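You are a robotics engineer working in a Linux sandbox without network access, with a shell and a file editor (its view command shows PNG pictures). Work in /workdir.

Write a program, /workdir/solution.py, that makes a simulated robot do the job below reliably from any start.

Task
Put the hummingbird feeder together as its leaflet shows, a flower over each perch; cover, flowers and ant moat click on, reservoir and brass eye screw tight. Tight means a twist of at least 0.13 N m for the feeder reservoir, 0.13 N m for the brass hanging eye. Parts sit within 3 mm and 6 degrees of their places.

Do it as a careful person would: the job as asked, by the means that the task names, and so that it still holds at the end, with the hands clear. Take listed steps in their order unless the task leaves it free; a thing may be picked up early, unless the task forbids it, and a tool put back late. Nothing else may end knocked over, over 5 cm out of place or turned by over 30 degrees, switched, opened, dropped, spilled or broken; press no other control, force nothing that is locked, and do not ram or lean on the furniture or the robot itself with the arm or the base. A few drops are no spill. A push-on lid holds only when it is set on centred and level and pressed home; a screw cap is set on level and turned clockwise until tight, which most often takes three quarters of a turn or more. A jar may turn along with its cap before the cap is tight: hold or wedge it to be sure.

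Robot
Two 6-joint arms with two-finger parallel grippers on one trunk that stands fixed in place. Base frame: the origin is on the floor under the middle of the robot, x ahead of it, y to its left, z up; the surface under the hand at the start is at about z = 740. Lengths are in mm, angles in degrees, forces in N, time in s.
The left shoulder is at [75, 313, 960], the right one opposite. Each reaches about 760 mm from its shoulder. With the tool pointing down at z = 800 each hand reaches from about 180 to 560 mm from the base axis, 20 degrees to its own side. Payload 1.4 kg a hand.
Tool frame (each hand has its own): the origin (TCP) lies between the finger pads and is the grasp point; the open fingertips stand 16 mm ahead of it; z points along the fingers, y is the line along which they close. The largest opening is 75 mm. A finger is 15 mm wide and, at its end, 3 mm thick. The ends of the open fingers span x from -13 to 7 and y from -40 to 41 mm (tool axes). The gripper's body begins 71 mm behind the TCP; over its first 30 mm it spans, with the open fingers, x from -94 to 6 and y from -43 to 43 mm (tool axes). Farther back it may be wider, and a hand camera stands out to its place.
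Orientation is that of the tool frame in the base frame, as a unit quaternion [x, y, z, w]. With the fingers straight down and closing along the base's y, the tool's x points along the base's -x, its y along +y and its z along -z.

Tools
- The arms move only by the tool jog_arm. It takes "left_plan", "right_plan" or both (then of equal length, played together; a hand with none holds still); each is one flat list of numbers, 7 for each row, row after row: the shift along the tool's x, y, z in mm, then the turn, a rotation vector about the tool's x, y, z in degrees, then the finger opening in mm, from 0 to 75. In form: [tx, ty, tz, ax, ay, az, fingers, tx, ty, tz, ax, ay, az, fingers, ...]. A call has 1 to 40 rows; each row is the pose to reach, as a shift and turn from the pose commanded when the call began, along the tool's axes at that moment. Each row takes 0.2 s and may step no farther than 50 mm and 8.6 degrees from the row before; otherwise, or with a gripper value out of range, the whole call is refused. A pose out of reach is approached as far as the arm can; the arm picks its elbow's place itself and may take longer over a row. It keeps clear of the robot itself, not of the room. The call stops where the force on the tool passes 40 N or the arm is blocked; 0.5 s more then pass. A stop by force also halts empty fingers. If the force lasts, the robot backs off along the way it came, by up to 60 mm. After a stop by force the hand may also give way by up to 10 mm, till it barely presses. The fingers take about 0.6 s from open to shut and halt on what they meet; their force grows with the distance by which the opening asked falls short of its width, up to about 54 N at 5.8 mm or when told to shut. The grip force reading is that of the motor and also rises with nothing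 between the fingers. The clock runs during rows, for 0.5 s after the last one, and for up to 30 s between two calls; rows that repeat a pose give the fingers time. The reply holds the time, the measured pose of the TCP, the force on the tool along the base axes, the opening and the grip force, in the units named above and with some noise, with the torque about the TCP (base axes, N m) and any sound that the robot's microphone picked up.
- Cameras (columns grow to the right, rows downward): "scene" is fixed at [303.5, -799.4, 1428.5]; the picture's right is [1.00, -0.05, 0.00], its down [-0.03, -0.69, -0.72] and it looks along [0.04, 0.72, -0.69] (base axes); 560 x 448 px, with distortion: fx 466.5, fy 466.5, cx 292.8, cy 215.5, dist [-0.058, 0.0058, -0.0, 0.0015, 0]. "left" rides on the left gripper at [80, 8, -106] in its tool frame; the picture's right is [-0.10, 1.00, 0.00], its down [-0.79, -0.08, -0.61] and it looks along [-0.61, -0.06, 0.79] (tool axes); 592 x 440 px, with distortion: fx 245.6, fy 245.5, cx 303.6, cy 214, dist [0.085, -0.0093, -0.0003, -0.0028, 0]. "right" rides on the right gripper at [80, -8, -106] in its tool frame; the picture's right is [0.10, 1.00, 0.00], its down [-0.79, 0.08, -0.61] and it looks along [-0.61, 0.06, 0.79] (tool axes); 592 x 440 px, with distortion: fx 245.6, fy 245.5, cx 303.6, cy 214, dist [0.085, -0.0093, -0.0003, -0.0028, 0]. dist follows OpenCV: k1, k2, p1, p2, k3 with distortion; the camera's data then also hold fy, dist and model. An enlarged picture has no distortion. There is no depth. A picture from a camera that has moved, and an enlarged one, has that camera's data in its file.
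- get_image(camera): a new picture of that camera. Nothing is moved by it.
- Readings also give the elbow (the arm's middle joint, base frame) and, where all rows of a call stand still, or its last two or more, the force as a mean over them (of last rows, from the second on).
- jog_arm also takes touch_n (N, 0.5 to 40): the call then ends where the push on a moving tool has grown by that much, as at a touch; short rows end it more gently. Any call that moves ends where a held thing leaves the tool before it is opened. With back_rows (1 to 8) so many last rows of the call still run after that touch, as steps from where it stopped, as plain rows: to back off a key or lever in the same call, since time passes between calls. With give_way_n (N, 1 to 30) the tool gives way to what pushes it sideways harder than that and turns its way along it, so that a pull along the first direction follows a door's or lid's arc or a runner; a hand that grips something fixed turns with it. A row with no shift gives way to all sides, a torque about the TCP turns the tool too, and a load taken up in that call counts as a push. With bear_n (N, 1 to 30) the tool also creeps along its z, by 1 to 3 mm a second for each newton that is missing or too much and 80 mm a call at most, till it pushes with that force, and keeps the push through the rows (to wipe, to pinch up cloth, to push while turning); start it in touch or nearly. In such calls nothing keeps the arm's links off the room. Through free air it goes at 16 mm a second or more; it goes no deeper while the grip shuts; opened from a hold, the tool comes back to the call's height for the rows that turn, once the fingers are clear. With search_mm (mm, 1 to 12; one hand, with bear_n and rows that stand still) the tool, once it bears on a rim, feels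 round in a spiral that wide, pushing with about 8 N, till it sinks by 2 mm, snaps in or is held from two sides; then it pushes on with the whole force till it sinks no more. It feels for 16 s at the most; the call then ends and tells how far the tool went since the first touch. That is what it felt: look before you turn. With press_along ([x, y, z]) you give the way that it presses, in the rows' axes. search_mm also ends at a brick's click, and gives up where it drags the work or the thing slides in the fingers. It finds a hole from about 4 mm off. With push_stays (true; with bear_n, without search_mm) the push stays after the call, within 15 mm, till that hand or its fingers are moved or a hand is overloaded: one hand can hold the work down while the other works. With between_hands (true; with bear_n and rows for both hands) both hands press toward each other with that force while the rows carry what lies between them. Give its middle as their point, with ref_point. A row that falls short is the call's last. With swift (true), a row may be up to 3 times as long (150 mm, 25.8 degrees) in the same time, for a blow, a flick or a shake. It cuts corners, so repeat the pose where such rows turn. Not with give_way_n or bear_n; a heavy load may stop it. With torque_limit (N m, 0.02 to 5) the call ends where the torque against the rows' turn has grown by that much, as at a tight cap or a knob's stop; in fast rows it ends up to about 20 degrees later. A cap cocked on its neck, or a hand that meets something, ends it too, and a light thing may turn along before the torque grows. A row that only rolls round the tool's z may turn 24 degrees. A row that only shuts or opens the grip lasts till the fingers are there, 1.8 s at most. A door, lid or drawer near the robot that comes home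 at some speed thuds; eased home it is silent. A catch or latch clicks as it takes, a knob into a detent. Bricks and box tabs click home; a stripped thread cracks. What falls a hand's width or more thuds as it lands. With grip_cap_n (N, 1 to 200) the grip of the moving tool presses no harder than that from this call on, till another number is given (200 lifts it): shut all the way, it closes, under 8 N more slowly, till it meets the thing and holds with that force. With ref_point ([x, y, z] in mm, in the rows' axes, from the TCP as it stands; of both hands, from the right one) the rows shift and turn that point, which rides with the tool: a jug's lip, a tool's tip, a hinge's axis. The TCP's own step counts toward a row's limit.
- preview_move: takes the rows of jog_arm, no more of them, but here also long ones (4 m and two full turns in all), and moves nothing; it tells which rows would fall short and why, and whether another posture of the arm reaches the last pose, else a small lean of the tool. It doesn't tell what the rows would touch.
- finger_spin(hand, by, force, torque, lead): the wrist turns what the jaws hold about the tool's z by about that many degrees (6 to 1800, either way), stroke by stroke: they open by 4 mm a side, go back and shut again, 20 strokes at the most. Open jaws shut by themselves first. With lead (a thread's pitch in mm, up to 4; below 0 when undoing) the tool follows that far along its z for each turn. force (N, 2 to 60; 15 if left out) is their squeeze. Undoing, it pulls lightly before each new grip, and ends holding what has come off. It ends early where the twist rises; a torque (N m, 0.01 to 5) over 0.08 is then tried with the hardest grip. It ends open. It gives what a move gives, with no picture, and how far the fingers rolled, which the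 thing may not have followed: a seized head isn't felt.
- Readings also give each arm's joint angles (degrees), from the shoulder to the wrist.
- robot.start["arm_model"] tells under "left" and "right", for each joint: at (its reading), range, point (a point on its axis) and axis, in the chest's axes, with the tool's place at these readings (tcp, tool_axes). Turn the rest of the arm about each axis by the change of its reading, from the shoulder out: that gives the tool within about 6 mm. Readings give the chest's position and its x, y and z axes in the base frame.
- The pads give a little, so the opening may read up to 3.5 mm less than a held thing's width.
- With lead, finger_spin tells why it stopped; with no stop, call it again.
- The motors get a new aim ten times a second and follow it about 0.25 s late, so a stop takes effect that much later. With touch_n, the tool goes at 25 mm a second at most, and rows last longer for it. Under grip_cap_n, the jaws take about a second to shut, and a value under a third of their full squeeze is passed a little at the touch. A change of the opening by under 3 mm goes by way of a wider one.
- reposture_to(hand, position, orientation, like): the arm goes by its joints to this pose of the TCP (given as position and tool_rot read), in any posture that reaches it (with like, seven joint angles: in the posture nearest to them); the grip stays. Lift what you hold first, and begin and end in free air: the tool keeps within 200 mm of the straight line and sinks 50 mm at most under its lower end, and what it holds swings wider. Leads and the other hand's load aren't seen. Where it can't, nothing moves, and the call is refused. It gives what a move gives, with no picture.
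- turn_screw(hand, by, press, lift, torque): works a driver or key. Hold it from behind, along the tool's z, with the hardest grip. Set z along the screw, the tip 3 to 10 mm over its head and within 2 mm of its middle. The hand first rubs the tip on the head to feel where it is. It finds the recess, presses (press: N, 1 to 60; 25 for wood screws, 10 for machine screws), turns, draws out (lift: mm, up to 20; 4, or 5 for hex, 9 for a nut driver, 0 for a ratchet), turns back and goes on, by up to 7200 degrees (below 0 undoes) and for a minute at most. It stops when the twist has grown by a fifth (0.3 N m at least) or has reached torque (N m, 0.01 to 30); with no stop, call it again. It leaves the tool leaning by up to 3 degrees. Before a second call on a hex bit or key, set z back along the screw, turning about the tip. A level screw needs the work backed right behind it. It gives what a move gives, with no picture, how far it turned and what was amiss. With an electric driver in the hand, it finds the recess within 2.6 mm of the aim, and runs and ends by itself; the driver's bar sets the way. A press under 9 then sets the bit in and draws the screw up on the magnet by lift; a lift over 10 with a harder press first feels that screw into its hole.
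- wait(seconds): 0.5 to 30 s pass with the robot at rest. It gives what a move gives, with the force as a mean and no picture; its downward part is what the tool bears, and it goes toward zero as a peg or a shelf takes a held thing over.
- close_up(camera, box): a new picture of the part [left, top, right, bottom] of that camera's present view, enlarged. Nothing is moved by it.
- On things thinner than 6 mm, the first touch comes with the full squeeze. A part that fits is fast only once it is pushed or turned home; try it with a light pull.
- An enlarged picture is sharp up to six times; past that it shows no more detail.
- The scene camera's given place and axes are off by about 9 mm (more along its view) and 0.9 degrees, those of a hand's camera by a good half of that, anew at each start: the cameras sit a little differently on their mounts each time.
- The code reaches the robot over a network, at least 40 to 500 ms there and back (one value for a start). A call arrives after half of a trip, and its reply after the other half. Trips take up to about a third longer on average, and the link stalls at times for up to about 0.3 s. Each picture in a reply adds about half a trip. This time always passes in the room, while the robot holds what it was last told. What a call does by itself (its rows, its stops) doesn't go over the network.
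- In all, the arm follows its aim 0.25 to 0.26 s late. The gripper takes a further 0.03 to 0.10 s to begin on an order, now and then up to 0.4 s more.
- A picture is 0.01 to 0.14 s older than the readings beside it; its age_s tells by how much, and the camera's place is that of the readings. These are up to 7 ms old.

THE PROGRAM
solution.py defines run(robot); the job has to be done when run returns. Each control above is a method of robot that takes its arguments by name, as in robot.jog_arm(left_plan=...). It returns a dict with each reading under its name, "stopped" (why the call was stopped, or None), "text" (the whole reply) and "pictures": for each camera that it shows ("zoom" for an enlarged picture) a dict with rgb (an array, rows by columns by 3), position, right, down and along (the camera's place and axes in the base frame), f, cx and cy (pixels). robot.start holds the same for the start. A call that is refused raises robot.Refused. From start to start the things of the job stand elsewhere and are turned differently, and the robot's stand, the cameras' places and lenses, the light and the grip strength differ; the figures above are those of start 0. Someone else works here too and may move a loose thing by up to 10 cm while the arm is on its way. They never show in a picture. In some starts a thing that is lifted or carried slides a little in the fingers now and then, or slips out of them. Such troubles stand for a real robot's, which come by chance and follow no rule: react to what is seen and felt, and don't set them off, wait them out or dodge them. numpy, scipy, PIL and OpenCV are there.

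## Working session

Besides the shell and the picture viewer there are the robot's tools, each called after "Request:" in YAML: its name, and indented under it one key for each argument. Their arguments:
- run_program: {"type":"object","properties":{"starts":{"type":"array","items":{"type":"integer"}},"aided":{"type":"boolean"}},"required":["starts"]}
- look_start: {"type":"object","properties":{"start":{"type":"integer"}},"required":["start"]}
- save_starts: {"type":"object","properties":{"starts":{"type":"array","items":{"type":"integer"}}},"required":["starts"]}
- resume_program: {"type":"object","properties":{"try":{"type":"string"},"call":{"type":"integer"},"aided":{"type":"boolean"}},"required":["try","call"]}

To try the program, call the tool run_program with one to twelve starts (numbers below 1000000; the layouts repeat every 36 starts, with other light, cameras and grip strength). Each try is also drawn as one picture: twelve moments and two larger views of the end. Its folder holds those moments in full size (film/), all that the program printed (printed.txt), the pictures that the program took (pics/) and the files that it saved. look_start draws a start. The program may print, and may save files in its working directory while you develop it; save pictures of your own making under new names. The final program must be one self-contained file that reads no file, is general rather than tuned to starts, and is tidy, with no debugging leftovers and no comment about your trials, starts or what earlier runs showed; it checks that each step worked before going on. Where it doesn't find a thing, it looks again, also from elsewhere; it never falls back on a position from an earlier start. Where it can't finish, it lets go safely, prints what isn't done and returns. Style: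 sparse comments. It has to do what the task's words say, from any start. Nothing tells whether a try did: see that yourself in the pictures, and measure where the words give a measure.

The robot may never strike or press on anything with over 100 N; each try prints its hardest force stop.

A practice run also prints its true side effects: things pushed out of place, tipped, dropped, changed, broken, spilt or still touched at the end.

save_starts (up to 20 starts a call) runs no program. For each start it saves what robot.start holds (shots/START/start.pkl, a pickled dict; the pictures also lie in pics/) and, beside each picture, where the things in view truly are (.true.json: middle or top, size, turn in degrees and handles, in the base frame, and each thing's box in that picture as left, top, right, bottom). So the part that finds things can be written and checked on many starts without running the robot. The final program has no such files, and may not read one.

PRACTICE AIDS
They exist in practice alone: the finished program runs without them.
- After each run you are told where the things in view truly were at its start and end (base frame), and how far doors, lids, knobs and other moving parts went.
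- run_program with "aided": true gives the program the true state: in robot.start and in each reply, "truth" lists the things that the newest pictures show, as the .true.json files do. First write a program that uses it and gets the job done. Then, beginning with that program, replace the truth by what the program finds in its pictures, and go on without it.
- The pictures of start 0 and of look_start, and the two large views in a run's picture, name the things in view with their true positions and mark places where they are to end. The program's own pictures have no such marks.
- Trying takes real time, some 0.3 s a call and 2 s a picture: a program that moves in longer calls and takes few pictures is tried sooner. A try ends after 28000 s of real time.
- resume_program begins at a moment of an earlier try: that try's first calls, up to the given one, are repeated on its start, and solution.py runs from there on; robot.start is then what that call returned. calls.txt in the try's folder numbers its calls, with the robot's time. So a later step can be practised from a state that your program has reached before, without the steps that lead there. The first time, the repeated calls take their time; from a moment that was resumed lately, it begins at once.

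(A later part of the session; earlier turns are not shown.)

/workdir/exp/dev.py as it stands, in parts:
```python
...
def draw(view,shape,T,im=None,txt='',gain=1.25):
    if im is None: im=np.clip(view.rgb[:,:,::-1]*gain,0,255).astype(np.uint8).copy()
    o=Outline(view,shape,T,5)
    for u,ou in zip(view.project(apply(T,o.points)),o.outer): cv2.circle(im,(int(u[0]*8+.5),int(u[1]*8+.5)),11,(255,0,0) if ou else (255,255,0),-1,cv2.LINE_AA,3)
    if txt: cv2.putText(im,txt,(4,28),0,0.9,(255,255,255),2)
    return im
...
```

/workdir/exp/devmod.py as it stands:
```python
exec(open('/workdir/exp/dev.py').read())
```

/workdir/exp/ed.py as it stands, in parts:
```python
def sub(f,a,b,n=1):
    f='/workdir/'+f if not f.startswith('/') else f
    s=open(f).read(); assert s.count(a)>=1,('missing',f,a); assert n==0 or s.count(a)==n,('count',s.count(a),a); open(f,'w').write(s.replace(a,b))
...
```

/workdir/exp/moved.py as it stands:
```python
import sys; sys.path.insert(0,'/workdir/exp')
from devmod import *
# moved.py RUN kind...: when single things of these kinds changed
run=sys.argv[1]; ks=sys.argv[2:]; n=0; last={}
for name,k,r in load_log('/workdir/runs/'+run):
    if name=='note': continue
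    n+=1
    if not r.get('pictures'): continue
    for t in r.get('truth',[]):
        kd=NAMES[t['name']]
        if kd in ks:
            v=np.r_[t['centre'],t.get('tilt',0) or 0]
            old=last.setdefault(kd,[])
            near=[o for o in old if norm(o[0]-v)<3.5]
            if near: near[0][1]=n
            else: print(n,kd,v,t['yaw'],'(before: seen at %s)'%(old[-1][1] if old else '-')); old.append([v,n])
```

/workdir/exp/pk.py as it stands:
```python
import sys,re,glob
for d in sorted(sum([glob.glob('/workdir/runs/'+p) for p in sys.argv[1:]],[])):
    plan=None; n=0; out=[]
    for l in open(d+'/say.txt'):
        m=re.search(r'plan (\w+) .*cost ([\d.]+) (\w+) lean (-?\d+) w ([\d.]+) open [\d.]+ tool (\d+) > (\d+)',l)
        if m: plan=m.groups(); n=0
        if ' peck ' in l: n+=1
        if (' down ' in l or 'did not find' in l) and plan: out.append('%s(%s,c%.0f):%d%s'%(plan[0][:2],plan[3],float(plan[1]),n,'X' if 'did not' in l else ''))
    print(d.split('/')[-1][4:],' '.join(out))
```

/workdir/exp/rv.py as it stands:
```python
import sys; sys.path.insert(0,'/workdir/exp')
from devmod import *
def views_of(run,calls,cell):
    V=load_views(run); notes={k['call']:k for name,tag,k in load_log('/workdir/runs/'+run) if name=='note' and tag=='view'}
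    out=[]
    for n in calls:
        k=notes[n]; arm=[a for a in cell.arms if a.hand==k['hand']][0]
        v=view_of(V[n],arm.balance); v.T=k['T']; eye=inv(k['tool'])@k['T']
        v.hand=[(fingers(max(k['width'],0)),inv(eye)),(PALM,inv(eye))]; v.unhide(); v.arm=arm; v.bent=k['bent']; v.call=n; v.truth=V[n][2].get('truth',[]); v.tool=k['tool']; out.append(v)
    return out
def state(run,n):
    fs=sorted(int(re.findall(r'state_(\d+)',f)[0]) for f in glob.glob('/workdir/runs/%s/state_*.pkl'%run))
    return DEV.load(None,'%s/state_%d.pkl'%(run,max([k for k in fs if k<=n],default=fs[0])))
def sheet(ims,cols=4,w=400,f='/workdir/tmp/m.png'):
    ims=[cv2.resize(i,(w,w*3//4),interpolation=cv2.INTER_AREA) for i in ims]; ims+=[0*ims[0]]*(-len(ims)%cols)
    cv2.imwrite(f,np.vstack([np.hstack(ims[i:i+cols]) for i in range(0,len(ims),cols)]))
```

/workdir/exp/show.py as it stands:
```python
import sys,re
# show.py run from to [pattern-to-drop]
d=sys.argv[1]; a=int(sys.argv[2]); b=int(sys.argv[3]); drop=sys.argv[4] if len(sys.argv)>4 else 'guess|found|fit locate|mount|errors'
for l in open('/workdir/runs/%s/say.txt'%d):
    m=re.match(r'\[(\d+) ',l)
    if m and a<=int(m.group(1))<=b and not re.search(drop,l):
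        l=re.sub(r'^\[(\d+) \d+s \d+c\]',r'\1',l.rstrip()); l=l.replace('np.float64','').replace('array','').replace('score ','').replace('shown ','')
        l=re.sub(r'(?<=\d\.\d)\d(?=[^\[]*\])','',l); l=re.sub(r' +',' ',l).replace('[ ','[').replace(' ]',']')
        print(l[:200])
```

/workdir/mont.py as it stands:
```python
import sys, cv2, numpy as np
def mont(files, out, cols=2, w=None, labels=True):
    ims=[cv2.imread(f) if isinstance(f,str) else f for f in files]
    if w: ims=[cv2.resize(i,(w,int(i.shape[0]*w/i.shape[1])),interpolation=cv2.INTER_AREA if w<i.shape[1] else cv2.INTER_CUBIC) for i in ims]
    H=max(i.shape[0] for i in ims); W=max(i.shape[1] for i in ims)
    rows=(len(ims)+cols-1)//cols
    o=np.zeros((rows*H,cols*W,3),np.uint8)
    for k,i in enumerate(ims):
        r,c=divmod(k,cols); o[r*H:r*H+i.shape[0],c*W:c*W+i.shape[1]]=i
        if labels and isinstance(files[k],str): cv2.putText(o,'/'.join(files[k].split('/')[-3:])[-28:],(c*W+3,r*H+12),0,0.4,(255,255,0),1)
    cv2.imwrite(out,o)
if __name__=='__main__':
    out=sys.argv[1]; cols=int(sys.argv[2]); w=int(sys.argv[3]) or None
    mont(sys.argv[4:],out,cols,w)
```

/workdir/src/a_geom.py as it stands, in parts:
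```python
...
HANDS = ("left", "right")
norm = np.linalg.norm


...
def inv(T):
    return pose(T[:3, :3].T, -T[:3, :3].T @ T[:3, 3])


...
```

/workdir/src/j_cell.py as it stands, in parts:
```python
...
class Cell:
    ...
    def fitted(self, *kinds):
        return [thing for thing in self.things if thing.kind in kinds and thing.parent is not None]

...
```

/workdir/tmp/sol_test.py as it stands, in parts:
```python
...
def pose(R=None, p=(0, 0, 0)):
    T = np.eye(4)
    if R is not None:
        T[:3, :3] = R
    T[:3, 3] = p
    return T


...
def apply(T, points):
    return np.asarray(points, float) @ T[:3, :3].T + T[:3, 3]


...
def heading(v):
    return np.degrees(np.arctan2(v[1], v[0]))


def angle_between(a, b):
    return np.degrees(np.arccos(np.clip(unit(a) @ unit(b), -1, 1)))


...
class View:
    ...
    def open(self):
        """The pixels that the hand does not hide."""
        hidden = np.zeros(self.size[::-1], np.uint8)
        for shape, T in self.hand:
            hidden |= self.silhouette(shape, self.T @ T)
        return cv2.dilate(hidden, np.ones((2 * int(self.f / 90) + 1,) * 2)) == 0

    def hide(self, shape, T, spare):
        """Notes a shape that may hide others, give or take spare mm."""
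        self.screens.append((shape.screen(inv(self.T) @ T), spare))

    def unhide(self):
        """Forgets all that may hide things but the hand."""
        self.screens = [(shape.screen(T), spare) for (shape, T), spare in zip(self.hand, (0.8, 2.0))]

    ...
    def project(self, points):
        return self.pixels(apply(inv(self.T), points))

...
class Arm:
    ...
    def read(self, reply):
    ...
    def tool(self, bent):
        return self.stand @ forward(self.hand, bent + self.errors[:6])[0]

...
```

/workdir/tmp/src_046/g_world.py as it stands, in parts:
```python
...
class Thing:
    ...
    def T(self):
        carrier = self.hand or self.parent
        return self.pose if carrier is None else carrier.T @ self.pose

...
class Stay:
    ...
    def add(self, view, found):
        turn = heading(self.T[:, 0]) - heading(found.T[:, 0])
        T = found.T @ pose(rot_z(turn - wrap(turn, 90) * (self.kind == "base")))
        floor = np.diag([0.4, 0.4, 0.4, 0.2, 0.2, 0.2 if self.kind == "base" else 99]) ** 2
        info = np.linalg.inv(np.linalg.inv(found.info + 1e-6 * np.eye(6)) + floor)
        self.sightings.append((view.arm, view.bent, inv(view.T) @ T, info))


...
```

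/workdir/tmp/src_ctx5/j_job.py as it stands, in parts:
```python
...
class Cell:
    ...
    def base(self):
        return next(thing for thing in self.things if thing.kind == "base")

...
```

```bash
cd /workdir && python3 exp/show.py 047_start47 1795 1950 'guess|seated|shows|found|stroke|turned' | cut -c1-120; python3 exp/moved.py 047_start47 base | tail -12;  python3 exp/show.py 047_start49 1800 1870 'guess|seated|shows|found' | cut -c1-120; python3 mont.py tmp/m.png 3 520 runs/047_start49/dbg/{1815_top,1865_top,1915_top,1814_base,1864_base,1914_base}.jpg
```

```text
1795 fit base 0.97 0.40 [-0.3 -2.1 -0.6 -0.3 -0.0 -0.1]
1796 fit top 0.98 0.76 [0.3 0.1 0.2 -0.1 -0.0 -0.0]
1803 peck eye [0. 0.] rise -0.0 [0.4 -0.2 2.2] [0.1 0.2 -1.7] F [0.6 -0.1 0.2]
1804 HEARD pop
1804 down [0.8 0.0 4.6 0.0 1.1 0.3] [-0.4 -0.7 6.1]
1806 HEARD snap
1808 fit base 0.84 0.47 [4.7 -0.9 0.5 -0.0 -0.1 -4.6]
1812 fit base 0.96 0.33 [0.5 -0.0 -0.1 0.0 -0.0 0.2]
1813 fit top 0.99 0.74 [0.3 0.9 -0.5 -0.2 -0.0 0.]
1814 regrip eye span 190 width 4.2 of 4.7 True
1820 fit base 0.90 0.27 [-0.2 3.6 0.4 0.0 0.1 -3.9]
1824 fit base 0.97 0.27 [-0.4 -1.6 -0.3 -0.0 -0.0 -0.0]
1825 fit top 0.96 0.74 [0.1 0. -0.9 -0.2 0.0 0.0]
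1828 regrip eye span 180 width 4.1 of 4.7 True
1834 fit base 0.90 0.32 [-0.3 0.4 0.4 0.0 0.0 -3.1]
1838 fit base 0.97 0.26 [-0.3 -0.5 -0.4 0.1 0.0 0.0]
1839 fit top 0.95 0.74 [-0.0 0.0 -1.3 -0.2 0.0 0.0]
1843 regrip eye span 180 width 4.0 of 4.7 True
1849 fit base 0.94 0.30 [-1.4 0.7 0.5 -0.1 0.1 -2.0]
1853 fit base 0.94 0.24 [0.8 0.5 -0.0 0.2 -0.1 0.2]
1854 fit top 0.61 0.74 [-0.4 0.1 -0.7 -0.0 -0.0 -0.0]
1857 regrip eye span 190 width 4.0 of 4.7 True
1863 fit base 0.73 0.26 [-2.7 2.3 0.2 0.0 0.3 0.5]
1867 fit base 0.83 0.23 [-0.2 -0.1 -0.5 0.0 0.0 -1.1]
1868 fit top 0.52 0.74 [0.3 -0.1 -0.3 -0.0 -0.2 -0.]
1872 regrip eye span 170 width 4.0 of 4.7 True
1878 fit base 0.83 0.20 [0.6 1.1 0.6 -0.2 0.0 -1.6]
1882 fit base 0.09 0.18 [-0.7 -0.5 0.1 -0.0 0.0 -1.1]
1883 fit locate base 0.62 0.27 [-4.4 11.1 -0.1 0.0 0.0 -14.3]
1884 fit top 0.57 0.72 [0.3 0.1 -0.3 0.0 -0.1 -0.0]
1887 regrip eye span 160 width 4.1 of 4.7 True
1893 fit base 0.75 0.42 [-8.2 1.6 0.1 -0.5 0.1 -5.0]
1894 TROUBLE no hand can turn the eye here regrip:252 < tighten:349 < fit_part:179 < step:375 < assemble:414
1912 route left spare -24.7 ends 30.0 stops 1
1931 fit locate base 0.63 0.45 [9.7 17.1 -1.6 -0.2 1.2 3.6]
1932 fit base 0.81 0.55 [-0.3 -0.8 -0.3 0.2 -0.1 -0.1]
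1933 survey errors bas 13 boa 3 sta 784 lea 6
1933 base stays 13.4
1939 fit base 0.97 0.19 [0.0 2.1 0.2 0.1 0.0 -0.0]
1946 pressed perch [-2.1 1.1 -0.4 0.1 0.4 0.0] [-0.2 -0.9 21.7] 0
1948 TROUBLE no hand can turn the eye here regrip:252 < tighten:327 < step:374 < assemble:414
1093 base [291. 107. 795.   0.] -133.0 (before: seen at 1090)
1096 base [310. 127. 786.   1.] 1.0 (before: seen at 1093)
1105 base [312. 126. 754.   0.] 1.0 (before: seen at 1096)
1191 base [311. 130. 754.   0.] 0.0 (before: seen at 1183)
1522 base [309. 133. 754.   0.] 1.0 (before: seen at 1503)
1732 base [316. 126. 754.   0.] -11.0 (before: seen at 1592)
1808 base [321. 125. 754.   0.] -15.0 (before: seen at 1796)
1863 base [317. 130. 754.   0.] -35.0 (before: seen at 1839)
1882 base [313. 142. 754.   0.] -40.0 (before: seen at 1878)
1893 base [306. 145. 754.   0.] -45.0 (before: seen at 1884)
1916 base [313. 161. 754.   0.] -42.0 (before: seen at 1912)
2051 base [322. 182. 754.   0.] -36.0 (before: seen at 2047)
1801 fit base 0.95 0.40 [0.2 -0.5 0.4 -0.3 -0.1 -0.0]
1802 fit top 0.94 0.73 [0.9 1.8 -0.8 -0.2 0.0 0.0]
1806 peck eye [0. 0.] rise -0.0 [0.1 -0.3 1.4] [-0.4 -0.1 -1.6] F [-2. 0.9 1.]
1807 HEARD pop
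1807 down [-1.5 0.3 2.5 0.8 0.8 0.0] [0.9 2.3 4.6]
1809 HEARD snap
1809 stroke eye 97 of [98] False [1.5 -1.2 1.1] [-0.0 -0.1 0.0]
1811 fit base 0.91 0.44 [2.2 -0.1 -0.0 -0.0 0.4 -1.0]
1812 turned 97 False
1814 fit base 0.93 0.33 [1.0 0.3 -0.2 -0.1 -0.1 -0.0]
1815 fit top 0.36 0.76 [-0.4 -0.3 -0.0 -0.0 -0.0 -0.0]
1815 TROUBLE the moat is not where it was sight_seat:58 < regrip:273 < tighten:349 < fit_part:179 < step:375 < assemble:
1854 fit locate base 0.75 0.54 [0.7 1.6 -1.4 0.0 0.8 0.2]
1855 fit base 0.73 0.55 [-0.8 0.4 0.1 0.1 -0.1 -0.3]
1856 survey errors bas 13 boa 3 sta 4 lea 7
1861 fit base 0.90 0.40 [-0.2 -2.6 -0.8 -0.2 -0.3 -0.1]
1862 fit top 0.44 0.74 [-0.0 -0.3 -0.0 -0.1 -0.1 -0.0]
1864 fit base 0.90 0.39 [-0.4 -1.3 -0.6 -0.1 0.0 -0.1]
1865 fit top 0.39 0.77 [-0.2 -0.0 -0. -0.0 -0.0 -0.0]
1865 TROUBLE the moat is not where it was sight_seat:58 < regrip:273 < tighten:327 < step:374 < assemble:414
```

View /workdir/tmp/m.png

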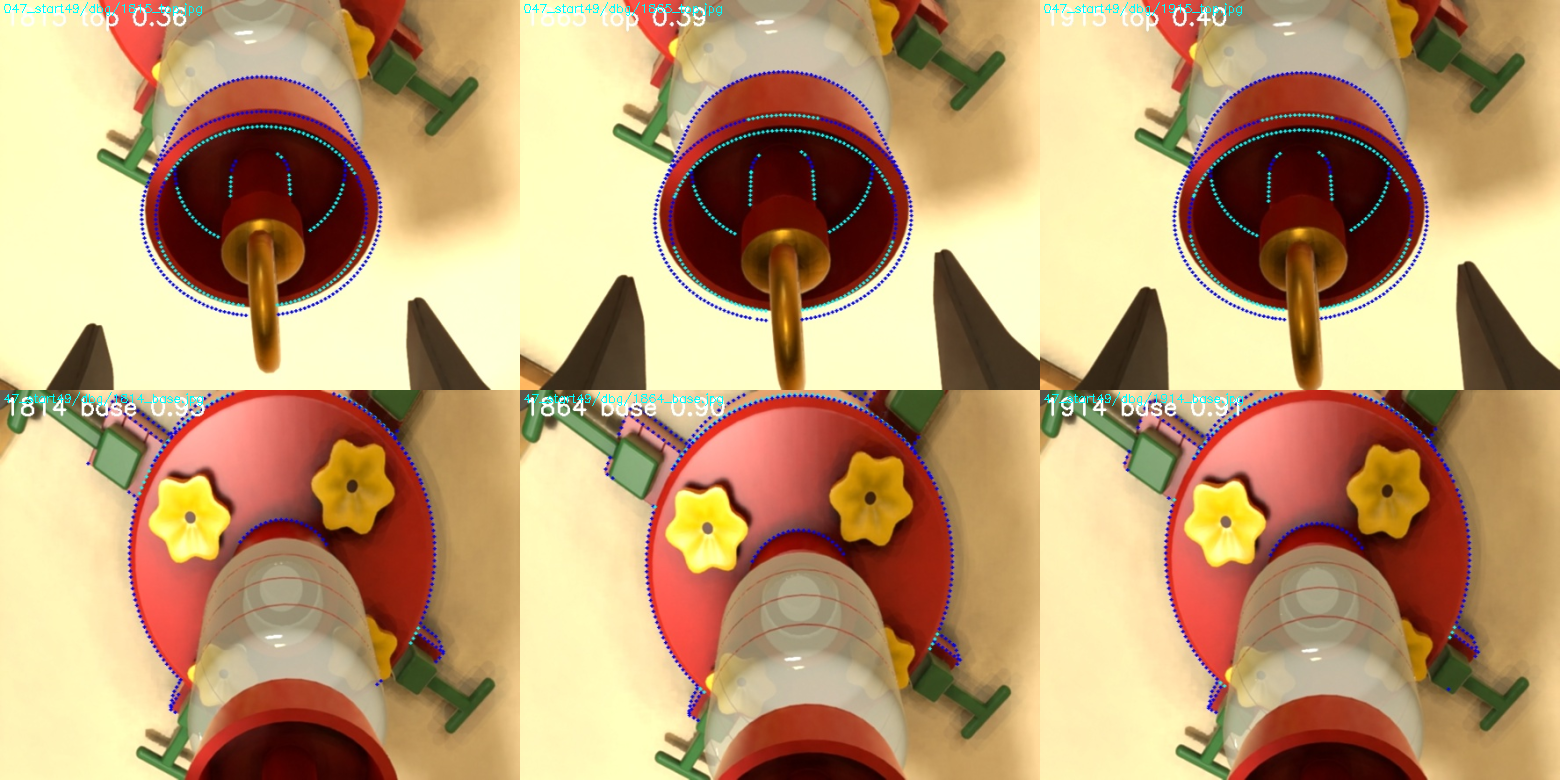

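```bash
cd /workdir && cat > tmp/q2.py <<'E'
exec(open('/workdir/exp/rv.py').read())
for run,n in (('047_start44',904),('047_start47',1894),('047_start49',1815),('047_start49',1975),('047_start55',1700),('047_start37',1300)):
    c=state(run,n); print(run,n,'base',c.base.T[:3,3],'tilt %.2f'%angle_between(c.base.T[:3,2],UP))
    for k in ('cover','reservoir','moat','eye'):
        e=c.fitted(k)[0]; print('   ',k,e.pose[:3,3],'tilt %.2f'%angle_between(e.pose[:3,2],UP))
E
python3 tmp/q2.py; grep -h "route" runs/047*/say.txt | awk '{print $7, $9}' | sort -n | head -30 | tr '\n' ';'
```

```text
047_start44 904 base [391.63  78.28 739.9 ] tilt 0.09
    cover [ 0.   0.  21.2] tilt 0.00
    reservoir [-0. -0. 20.] tilt 0.29
    moat [  0.42   0.15 115.  ] tilt 0.00
    eye [ 0.  0. 34.] tilt 0.00
047_start47 1894 base [304.78 145.93 740.06] tilt 0.15
    cover [ 0.   0.  21.2] tilt 0.00
    reservoir [ 0.    0.   20.01] tilt 0.23
    moat [ -0.2    1.23 115.59] tilt 0.01
    eye [ 0.02 -0.07 36.04] tilt 0.33
047_start49 1815 base [394.28 179.18 739.96] tilt 0.05
    cover [ 0.   0.  21.2] tilt 0.00
    reservoir [ 0.   -0.   20.08] tilt 0.74
    moat [ -0.96   1.87 115.95] tilt 0.03
    eye [ 0.05  0.03 34.87] tilt 0.04
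047_start49 1975 base [396.4  178.25 739.93] tilt 0.06
    cover [ 0.   0.  21.2] tilt 0.00
    reservoir [ 0.   -0.   20.08] tilt 0.74
    moat [ -0.96   1.87 115.95] tilt 0.03
    eye [ 0.1   0.06 35.76] tilt 0.05
047_start55 1700 base [329.21  55.06 739.93] tilt 0.08
    cover [ 0.   0.  21.2] tilt 0.00
    reservoir [-0. -0. 20.] tilt 0.30
    moat [ -1.65   2.03 114.99] tilt 0.00
    eye [-0.01  0.   34.04] tilt 1.03
047_start37 1300 base [370.27  49.   740.17] tilt 0.14
    cover [ 0.   0.  21.2] tilt 0.00
    reservoir [-0. -0. 20.] tilt 0.41
    moat [ -1.94  -0.51 114.99] tilt 0.00
    eye [ 0.  0. 34.] tilt 0.23
-24.7 30.0;-24.6 30.0;-24.2 30.0;-21.1 30.0;-19.7 28.0;-16.3 18.9;-15.2 30.0;-14.1 30.0;-8.8 9.4;-8.6 17.5;-4.5 14.2;-4.2 9.7;-1.9 8.7;-1.6 22.5;-1.2 22.1;-0.7 7.4;-0.6 6.5;-0.4 12.0;-0.4 9.6;5.3 2.3;5.7 0.4;5.7 2.2;6.9 -4.1;7.0 -1.0;
```

```bash
cd /workdir && sed -n 30,106p src/a_geom.py; cat > tmp/q2.py <<'E'
exec(open('/workdir/exp/rv.py').read())
for run in sorted(glob.glob('/workdir/runs/04[67]*')):
    run=os.path.basename(run); fs=sorted(int(re.findall(r'state_(\d+)',f)[0]) for f in glob.glob('/workdir/runs/%s/state_*.pkl'%run)); out=[]
    for n in fs:
        c=state(run,n); e=np.abs(c.base.T[:3,:3].T@c.base.T[:3,:3]-np.eye(3)).max()/2
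        if e>1e-4: out.append('%d:%.4f'%(n,e))
    print(run,' '.join(out)[:150])
E
python3 tmp/q2.py
```

```text
def rot_x(angle):
    return rot([angle, 0, 0])


def rot_y(angle):
    return rot([0, angle, 0])


def rot_z(angle):
    return rot([0, 0, angle])


def rotvec(R):
    return Rotation.from_matrix(R).as_rotvec(degrees=True)


def pose(R=None, p=(0, 0, 0)):
    T = np.eye(4)
    if R is not None:
        T[:3, :3] = R
    T[:3, 3] = p
    return T


def inv(T):
    return pose(T[:3, :3].T, -T[:3, :3].T @ T[:3, 3])


def apply(T, points):
    return np.asarray(points, float) @ T[:3, :3].T + T[:3, 3]


def shifted(T, by):
    T = T.copy()
    T[..., :3, 3] += by
    return T


def raised(T, by):
    return shifted(T, UP * by)


def nudged(T, d):
    """T shifted by d[:3] and turned about its own origin by d[3:]."""
    return pose(rot(d[3:]) @ T[:3, :3], T[:3, 3] + d[:3])


def gap(A, B):
    """The nudge that takes A to B."""
    return np.r_[B[:3, 3] - A[:3, 3], rotvec(B[:3, :3] @ A[:3, :3].T)]


def unit(v):
    return v / (norm(v, axis=-1, keepdims=True) + 1e-12)


def wrap(angle, period=360.0):
    return (angle + period / 2) % period - period / 2


def heading(v):
    return np.degrees(np.arctan2(v[1], v[0]))


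def angle_between(a, b):
    return np.degrees(np.arccos(np.clip(unit(a) @ unit(b), -1, 1)))


def swing(a, b):
    """The shortest rotation that takes direction a to direction b."""
    return rot(unit(np.cross(a, b)) * angle_between(a, b))


def levelled(T):
    return pose(swing(T[:3, 2], UP) @ T[:3, :3], T[:3, 3])


046_start36 1188:0.0004 1237:0.0004
046_start38 
046_start43 
046_start46 
047_start37 
047_start39 
047_start40 
047_start41 
047_start44 
047_start45 
047_start47 
047_start49 1462:0.0004 1473:0.0004 1516:0.0004 1522:0.0004
047_start50 
047_start53 
047_start54 
047_start55 
```

```bash
cd /workdir && python3 - <<'E'
import sys; sys.path.insert(0,'/workdir/exp')
from ed import *
sub('src/a_geom.py','''def inv(T):
    return pose(T[:3, :3].T, -T[:3, :3].T @ T[:3, 3])


''','')
sub('src/a_geom.py','norm = np.linalg.norm\n','norm, inv = np.linalg.norm, np.linalg.inv\n')
E
grep -n "np.linalg.inv" src/*.py | cut -c1-120; sed -i 's/np.linalg.inv(np.linalg.inv(/inv(inv(/' src/g_world.py; python3 exp/pk.py '047_*' | sed 's/ \(fl\|ga\|re\|mo\|ey\|co\|ba\)([^)]*):[012]\b//g'; grep -h "did not find" runs/047*/say.txt | cut -c1-60
```

```text
src/a_geom.py:21:norm, inv = np.linalg.norm, np.linalg.inv
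src/g_world.py:50:        info = np.linalg.inv(np.linalg.inv(found.info + 1e-6 * np.eye(6)) + floor)
start37 pe(-10,c3):2 pe(-10,c4):1 pe(-60,c20):0 pe(0,c2):1 pe(0,c18):2 mo(10,c2):7
start39 pe(0,c2):3 pe(0,c4):0 pe(0,c4):1 pe(0,c3):2
start40 pe(20,c0):0 pe(0,c2):1 pe(0,c4):2 pe(20,c5):13 pe(-10,c15):0 pe(-10,c3):4
start41 pe(0,c4):1 pe(-20,c10):1 pe(20,c12):0 pe(-10,c3):1 pe(10,c12):0 pe(-10,c3):6 ey(-30,c9):4
start44 pe(-50,c14):0 pe(-10,c3):2 pe(-30,c22):0 pe(-10,c3):1 pe(-60,c20):0 pe(0,c4):5 pe(-20,c13):0 pe(0,c4):1
start45 pe(0,c2):18X pe(0,c2):18 pe(20,c12):0 pe(0,c2):2 pe(-30,c14):0 pe(0,c4):1 pe(100,c39):0 pe(100,c39):0 pe(100,c39):0 pe(100,c39):0 pe(100,c39):0 pe(100,c39):0 pe(100,c39):0 pe(100,c38):0 pe(50,c24):0 pe(0,c4):2 pe(-20,c7):1
start47 pe(0,c2):18X pe(0,c2):18 pe(-40,c13):0 pe(0,c2):1 pe(-10,c8):18X pe(-10,c8):18 pe(0,c9):18X pe(0,c9):18 pe(20,c12):0 pe(0,c2):1 pe(0,c2):2 pe(0,c2):4 pe(-10,c10):2 pe(20,c13):0 pe(-10,c2):2 fl(-10,c3):8
start49 pe(-20,c13):0 pe(0,c4):18X pe(0,c4):18 pe(-10,c3):2 pe(-60,c17):0 pe(0,c2):18X pe(0,c2):18 pe(-10,c8):15 pe(0,c4):2 pe(-70,c24):0 pe(0,c4):1 fl(0,c1):8 re(0,c0):4
start50 pe(-10,c7):18X pe(-10,c7):18 pe(0,c4):1 pe(20,c12):0 pe(-10,c2):1 pe(-10,c2):7 pe(20,c13):0 pe(-10,c4):6
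start53 pe(-10,c6):4 pe(-60,c25):0 pe(-20,c10):1 pe(-20,c18):0 pe(-10,c9):1 pe(-60,c54):0 pe(-50,c17):0 pe(0,c2):2
start54 pe(-10,c3):1 pe(0,c6):4 pe(-10,c8):1 pe(20,c12):0 pe(-10,c3):1 re(0,c0):4
start55 pe(-170,c51):0 pe(0,c4):2 pe(-10,c7):18X pe(-10,c7):18 pe(0,c4):1 pe(-20,c8):18X pe(-20,c8):18 pe(0,c2):4 pe(-10,c4):7 mo(0,c1):4
[345 484s 79c] TROUBLE the perch did not find its hole enter
[347 414s 83c] TROUBLE the perch did not find its hole enter
[770 919s 185c] TROUBLE the perch did not find its hole ente
[1027 1222s 234c] TROUBLE the perch did not find its hole en
[350 445s 101c] TROUBLE the perch did not find its hole ente
[722 897s 175c] TROUBLE the perch did not find its hole ente
[357 489s 85c] TROUBLE the perch did not find its hole enter
[428 572s 119c] TROUBLE the perch did not find its hole ente
[779 1010s 178c] TROUBLE the perch did not find its hole ent
```

```bash
cd /workdir && python3 exp/show.py 047_start45 130 346 'guess|track' | cut -c1-140 | tail -42; python3 exp/show.py 047_start49 150 350 'guess|track' | cut -c1-140 | tail -36
```

```text
134 peck cover [0. 0.] rise -0.0 [0.8 -0.4 3.1] [0.2 0.1 1.6] [-0.8 1.2 -2.3] [-1.5 1.8 -5.9] F [0.1 -0.4 1.8]
139 fit base 0.78 1.00 [-1.4 3.1 0.2 0.9 0.5 0.6]
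139 fit holes 0.72 1.00 [-0.0 0.1 -0.1 0.0 0.0 -0.0]
139 cover turn 1.5
140 shows cover 1.00 0.99
140 base stays 18.5
140 ===== perch
144 fit locate perch 0.88 1.00 [4.7 -3.0 0.7 0.0 -0.0 -6.2]
144 plan perch [287. -166. 747.] tilt 23 cost 2.2 right lean 0 w 14 open 36 tool 23 > 0
148 fit perch 1.00 1.00 [1.0 -0.7 1.1 0.8 -0.3 -0.1]
151 fit perch 0.95 1.00 [-0.3 -0.1 0.4 0.0 -0.2 0.0]
154 at grasp [-0.3 -0.2 0.2 -1.2 0.3 0.1]
156 gripped 13.2 of 14.0
158 fit held perch 0.95 0.57 [-0.5 1.9 -1.7 -1.0 0.3 -1.6]
162 fit held perch 0.92 0.57 [-0.5 0.0 0.4 0.2 0.4 0.3]
163 fit base 0.92 0.75 [0.5 0.3 -1.2 -0.0 -0.1 -0.2]
165 fit base 0.95 0.72 [-0.7 0.4 -0.1 0.0 0.1 -0.]
173 peck perch [0. 0.] rise -0.0 [1.8 1.7 3.9] [0.5 0.5 0.3] [0.2 0.1 0.0] F [-0.1 0.1 3.8]
183 peck perch [0. -0.5] rise -0.2 [0.4 0.0 1.] [0.6 0.3 0.9] F [-1.3 0.5 0.1]
187 fit held perch 0.87 0.50 [0.3 -0. -0.1 -0.4 -0.9 0.7]
192 peck perch [0.2 -0.7] rise -0.7 [1. -0.2 1.3] [0.5 -0.7 0.1] [0.2 -1.0 -0.4] F [-0.5 0.3 2.4]
200 peck perch [-0.5 -0.2] rise -0.5 [0.2 0.0 1.8] [-0.0 -0.3 1.5] F [-0.7 -0.1 0.8]
211 peck perch [-0.5 -0.7] rise -0.8 [1. 0.6 4.6] [0.3 0.0 2.2] [-0.3 -0.6 -0.4] [-0.5 -0.8 -0.9] F [0. -0.3 5.5]
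215 fit held perch 0.86 0.56 [0.4 -0.0 -0.3 -0.5 -0.8 0.7]
225 peck perch [1. -1.2] rise -0.5 [3.1 0.9 5.9] [1.6 -0.6 1.6] [1.1 -1.1 -0.2] [0.9 -1.2 -0.6] F [0.3 0.6 5.9]
234 peck perch [-0.7 0.] rise -0.2 [1.2 1.6 5.3] [-0.3 -0.2 0.0] [-0.9 -0.7 -0.5] F [-1. 0.1 4.8]
246 peck perch [-1. 0.2] rise 0.1 [0.3 1.1 2.8] [-0.3 0.3 0.1] [-0.2 0.4 0.1] F [-1. -1.4 4.2]
250 fit held perch 0.85 0.49 [0.4 0.0 -0.4 -0.5 -0.7 1.]
254 peck perch [0.2 -2.] rise -0.1 [0.6 -1.3 1.3] [0.4 -1.5 1.2] F [-0.2 -0.4 0.2]
260 peck perch [1.7 0.] rise -0.2 [3.3 1.3 4.4] [-0.1 -1.9 0.1] [-0.0 -1.8 -0.1] F [-2.9 -1.2 4.5]
266 peck perch [1.7 0.] rise -0.0 [3.4 1.4 4.2] [0.1 -1.7 0.3] [0.2 -1.6 0.1] F [-1.9 -2.3 4.6]
270 fit held perch 0.87 0.46 [0.3 0. -0.2 -0.5 -0.7 0.9]
278 peck perch [1.7 0.] rise 0.1 [3.3 1.2 2.1] [3.9 1.8 2.1] F [-0.8 -0.7 0.9]
289 peck perch [1.7 0.] rise -0.1 [2.9 1.0 3.5] [2.0 0.2 -0.0] [1.7 -0.0 -0.8] [1.7 -0.0 -0.8] F [0. 0.8 7.1]
299 peck perch [-1.2 -0.5] rise 0.3 [-1. -0.5 0.9] [-0.9 -0.5 0.4] F [-0.5 0.2 4.]
303 fit held perch 0.88 0.50 [0.4 0.0 -0.4 -0.6 -0.7 0.9]
312 peck perch [1.2 -2.2] rise 0.5 [1.7 -0.5 2.5] [1.0 -1.1 0.6] [1.0 -1.1 0.6] F [-1.6 -1.1 3.]
322 peck perch [1. -2.5] rise 0.5 [2. -1.4 3.2] [1.3 -2.0 0.8] [1.6 -1.7 0.6] F [-2.3 -1.3 3.8]
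334 peck perch [2.2 -1.] rise 1.0 [3.1 0.1 2.3] [3.2 0.2 1.3] [3.2 0.2 1.1] F [0.1 -0.7 3.6]
338 fit held perch 0.92 0.46 [0.3 0.0 -0.2 -0.3 -0.8 1.0]
342 peck perch [-0.7 4.2] rise 1.0 [-0.6 4.5 1.2] [-0.3 4.8 1.5] F [-0.6 -0.7 1.2]
345 TROUBLE the perch did not find its hole enter:126 < fit_part:167 < step:375 < assemble:414
152 fit perch 0.99 1.00 [-0.2 0.6 0.2 -0.0 -0.1 0.2]
155 at grasp [-0.0 0.1 0.4 0.7 0.1 -0.2]
157 gripped 13.1 of 14.0
159 fit held perch 0.97 0.60 [-1.5 -0.9 -0.6 0.7 -0.5 0.2]
162 hold 0.66, other 0.72 [-2.5 -0.1 3.2 -0.0 -1.4 0.0]
162 fit held perch 0.66 0.60 [-0.2 0.0 -0.0 0.1 0.7 0.1]
163 fit base 0.96 0.78 [0.3 3.3 -1.6 0.0 0.0 0.1]
166 fit base 0.92 0.68 [-0.2 -1.2 -1.0 -0.1 0.1 -0.1]
172 peck perch [0. 0.] rise -0.0 [1.8 -0.4 4.4] [0.3 -0. 1.2] [0.2 0.0 0.9] F [-2. 0. 2.2]
176 fit base 0.93 0.71 [1.2 -0.3 2.7 -0.2 -0.1 -0.0]
181 peck perch [-0.2 -0.7] rise -0.8 [-0.4 -0.5 -1.] [0.9 -0.9 -2.2] [1.2 -1.0 -2.2] F [0.9 -0.1 6.1]
185 fit held perch 0.73 0.44 [0.7 -0.2 0.2 -0.1 -0.9 -0.4]
194 peck perch [-0.5 0.] rise 0.1 [-0.3 -0.0 0.3] [-0.7 0.0 -1.0] [-0.7 0.0 -1.5] F [-1.2 0.4 4.3]
201 peck perch [0. 1.] rise 0.9 [0.3 0.9 1.2] [-0.2 1.1 0.0] [-0.0 1.0 -0.1] F [-0.9 -0.4 0.5]
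210 peck perch [0.5 0.5] rise 0.8 [1.1 0.2 1.1] [0.6 0.4 -0.2] [0.6 0.4 -0.7] F [0.5 -0.5 5.9]
213 fit held perch 0.75 0.45 [0.6 -0.2 0.2 -0.4 -0.8 -0.6]
219 peck perch [-0.2 -0.5] rise 1.0 [0.3 -0.8 1.4] [-0.1 -0.7 0.1] [-0.1 -0.7 -0.0] F [-1.6 0.8 3.5]
228 peck perch [0. 1.] rise 1.1 [0.3 0.9 0.9] [-0.3 1.1 0.0] [-0.4 1.1 -0.1] F [-2. 0.9 1.7]
236 peck perch [1. 1.] rise 1.1 [1.4 0.8 1.4] [1.5 0.8 0.4] [1.3 0.9 -0.1] F [-2.4 -0.2 2.4]
239 fit held perch 0.71 0.47 [0.3 -0.1 0.1 -0.4 0.1 -0.5]
248 peck perch [-1. 0.] rise 1.2 [-0.3 -0.0 1.7] [-1.2 0.2 -0.4] [-1.0 0.1 -0.9] F [1. 0.4 4.1]
259 peck perch [0.5 1.] rise 1.4 [0.7 0.9 0.9] [0.1 1.1 -0.0] [0.0 1.2 -0.5] F [-0.1 -0.3 2.5]
269 peck perch [0. -2.] rise 1.6 [0.7 -1.9 1.7] [-0.0 -1.6 0.5] [-0.2 -1.6 0.3] F [-3.8 0.8 3.1]
272 fit held perch 0.76 0.43 [0.5 -0.1 0.1 -0.2 -0.5 -0.5]
280 peck perch [-0.2 4.2] rise 1.8 [0.3 4.1 0.8] [0.6 4.0 0.6] F [-2.1 1. 2.8]
290 peck perch [1. -2.2] rise 0.9 [2.3 -2.6 2.9] [0.9 -2.2 0.0] [1.0 -2.3 -0.0] F [0.4 0.1 4.]
302 peck perch [-1. -1.] rise 0.9 [-1.5 -0.9 1.7] [-1.7 -0.8 -0.1] [-1.4 -0.9 -0.6] F [-0.5 1.2 5.1]
306 fit held perch 0.73 0.43 [0.6 -0.1 0.2 -0.4 -0.8 -0.6]
313 peck perch [1.2 -0.2] rise 1.0 [1.8 -0.1 1.2] [1.3 -0.0 0.0] [1.6 -0.1 -0.1] F [0.3 0.1 2.9]
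320 peck perch [-0.2 -0.5] rise 0.9 [0.4 -0.4 1.1] [0.6 -0.4 0.7] F [0.4 -0.2 1.3]
334 peck perch [-2. -2.] rise 0.9 [-1.3 -1.9 2.2] [-1.8 -1.7 0.9] [-2.5 -1.5 -0.1] [-2.3 -1.6 -0.8] [-2.1 -1.7 -0.8] F [-1.4 1.1 4.5]
338 fit held perch 0.73 0.43 [0.9 -0.1 0.2 -0.3 -1.3 -0.6]
347 peck perch [-0.7 -1.] rise 0.9 [0.0 -1.0 1.1] [-0.4 -0.9 -0.2] [-0.1 -1.0 -0.7] F [-0.3 0.6 5.3]
350 TROUBLE the perch did not find its hole enter:126 < fit_part:167 < step:375 < assemble:414
```

```bash
cd /workdir && python3 mont.py tmp/m.png 3 520 runs/047_start49/dbg/{159_held_perch,185_held_perch,176_base}.jpg runs/047_start45/dbg/{158_held_perch,215_held_perch,165_base}.jpg runs/047_start47/dbg/$(ls runs/047_start47/dbg | sort -n | awk -F_ '$1>200 && $1<340' | grep held | head -1) runs/047_start55/dbg/$(ls runs/047_start55/dbg | sort -n | awk -F_ '$1>300 && $1<420' | grep held | head -1) runs/047_start50/dbg/$(ls runs/047_start50/dbg | sort -n | awk -F_ '$1>220 && $1<340' | grep held | head -1)
```

```text
(no output)
```

View /workdir/tmp/m.png

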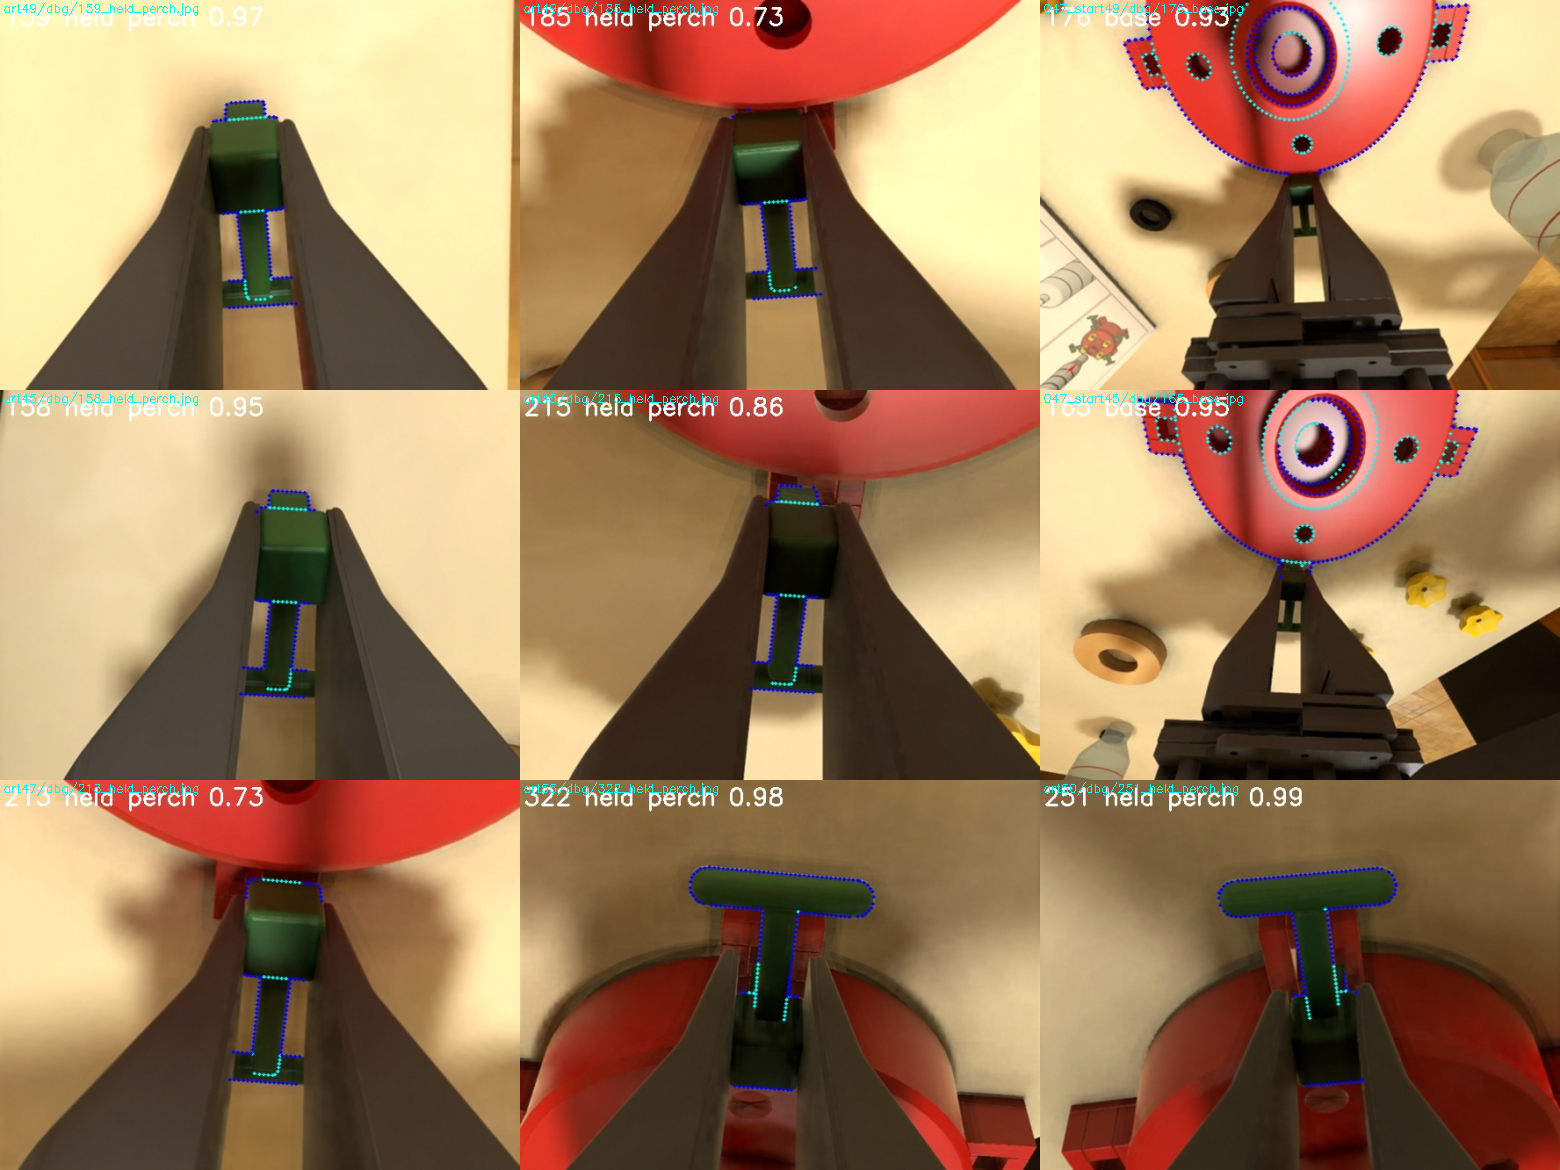

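```bash
cd /workdir && cat > tmp/q3.py <<'E'
exec(open('/workdir/exp/rv.py').read())
ims=[]
for run,n in (('047_start45',345),('047_start47',347),('047_start47',770),('047_start47',1027),('047_start49',350),('047_start49',722),('047_start50',357),('047_start55',428),('047_start55',779)):
    c=state(run,n); fs=[(int(os.path.basename(f).split('_')[0]),f) for f in glob.glob('/workdir/runs/%s/dbg/*held_perch*'%run)]
    k=max(a for a,f in fs if a<n); v=views_of(run,[k],c)[0]; arm=v.arm; part=arm.load
    PT=v.tool@part.pose
    v.hide(part.shape,PT,0.3)
    im=draw(v,c.base.shape,c.base.T,txt='%s %d'%(run[9:],k),gain=1.8)
    v.unhide(); draw(v,part.shape,PT,im)
    u=v.project(apply(PT,(0,0,-11.5))[None])[0].astype(int)
    tb=[t for t in v.truth if NAMES.get(t['name']) in('base','cover')]
    print(run,k,[(NAMES[t['name']],t['centre'],t['yaw']) for t in tb],'belief',c.base.T[:2,3].round(1),round(heading(c.base.T[:,0]),1),'cover',round(heading(c.fitted('cover')[0].pose[:,0]),1),'foot in base',apply(inv(c.base.T)@PT,(0,0,-11.5)))
    im=cv2.copyMakeBorder(im,200,200,200,200,0); ims.append(im[u[1]+200-90:u[1]+200+90,u[0]+200-120:u[0]+200+120])
ims=[cv2.resize(i,(520,390),interpolation=cv2.INTER_CUBIC) for i in ims]; sheet(ims,3,520)
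E
python3 tmp/q3.py
```

```text
047_start45 338 [('base', [446.0, -80.0, 754.0], 30.0), ('cover', [446.0, -80.0, 778.0], 121.0)] belief [465.2 -76.4] 29.8 cover 1.5 foot in base [ 7.2  68.83 18.5 ]
047_start47 336 [('base', [313.0, 82.0, 754.0], -135.0), ('cover', [313.0, 82.0, 778.0], 46.0)] belief [312.9  83.4] 45.3 cover 0.8 foot in base [  1.72 -72.11  18.48]
047_start47 760 [('base', [298.0, 97.0, 754.0], -134.0), ('cover', [298.0, 97.0, 778.0], 47.0)] belief [296.8 101.8] 45.8 cover 0.8 foot in base [  1.28 -67.53  19.99]
047_start47 1017 [('base', [294.0, 104.0, 754.0], -133.0), ('cover', [294.0, 104.0, 778.0], 48.0)] belief [292.2 107.6] 46.7 cover 0.8 foot in base [  4.59 -68.36  19.48]
047_start49 338 [('base', [516.0, 49.0, 754.0], -91.0), ('cover', [516.0, 49.0, 778.0], 91.0)] belief [517.   51.7] -1.1 cover 1.6 foot in base [-0.81 67.07 18.  ]
047_start49 712 [('base', [391.0, 76.0, 754.0], -60.0), ('cover', [391.0, 76.0, 778.0], 122.0)] belief [392.4  77.3] 30.1 cover 1.6 foot in base [  1.19 -67.06  18.72]
047_start50 347 [('base', [375.0, 15.0, 754.0], -90.0), ('cover', [375.0, 15.0, 778.0], 2.0)] belief [361.1   4.2] -2.0 cover 2.0 foot in base [ 1.81 67.01 22.97]
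047_start55 416 [('base', [307.0, 42.0, 754.0], 44.0), ('cover', [307.0, 42.0, 778.0], 136.0)] belief [288.1  49.6] -45.0 cover 1.9 foot in base [70.26 -2.11 19.31]
047_start55 767 [('base', [344.0, 51.0, 754.0], 56.0), ('cover', [344.0, 51.0, 778.0], 148.0)] belief [328.7  57.2] -33.4 cover 1.9 foot in base [69.2   0.7  20.67]
```

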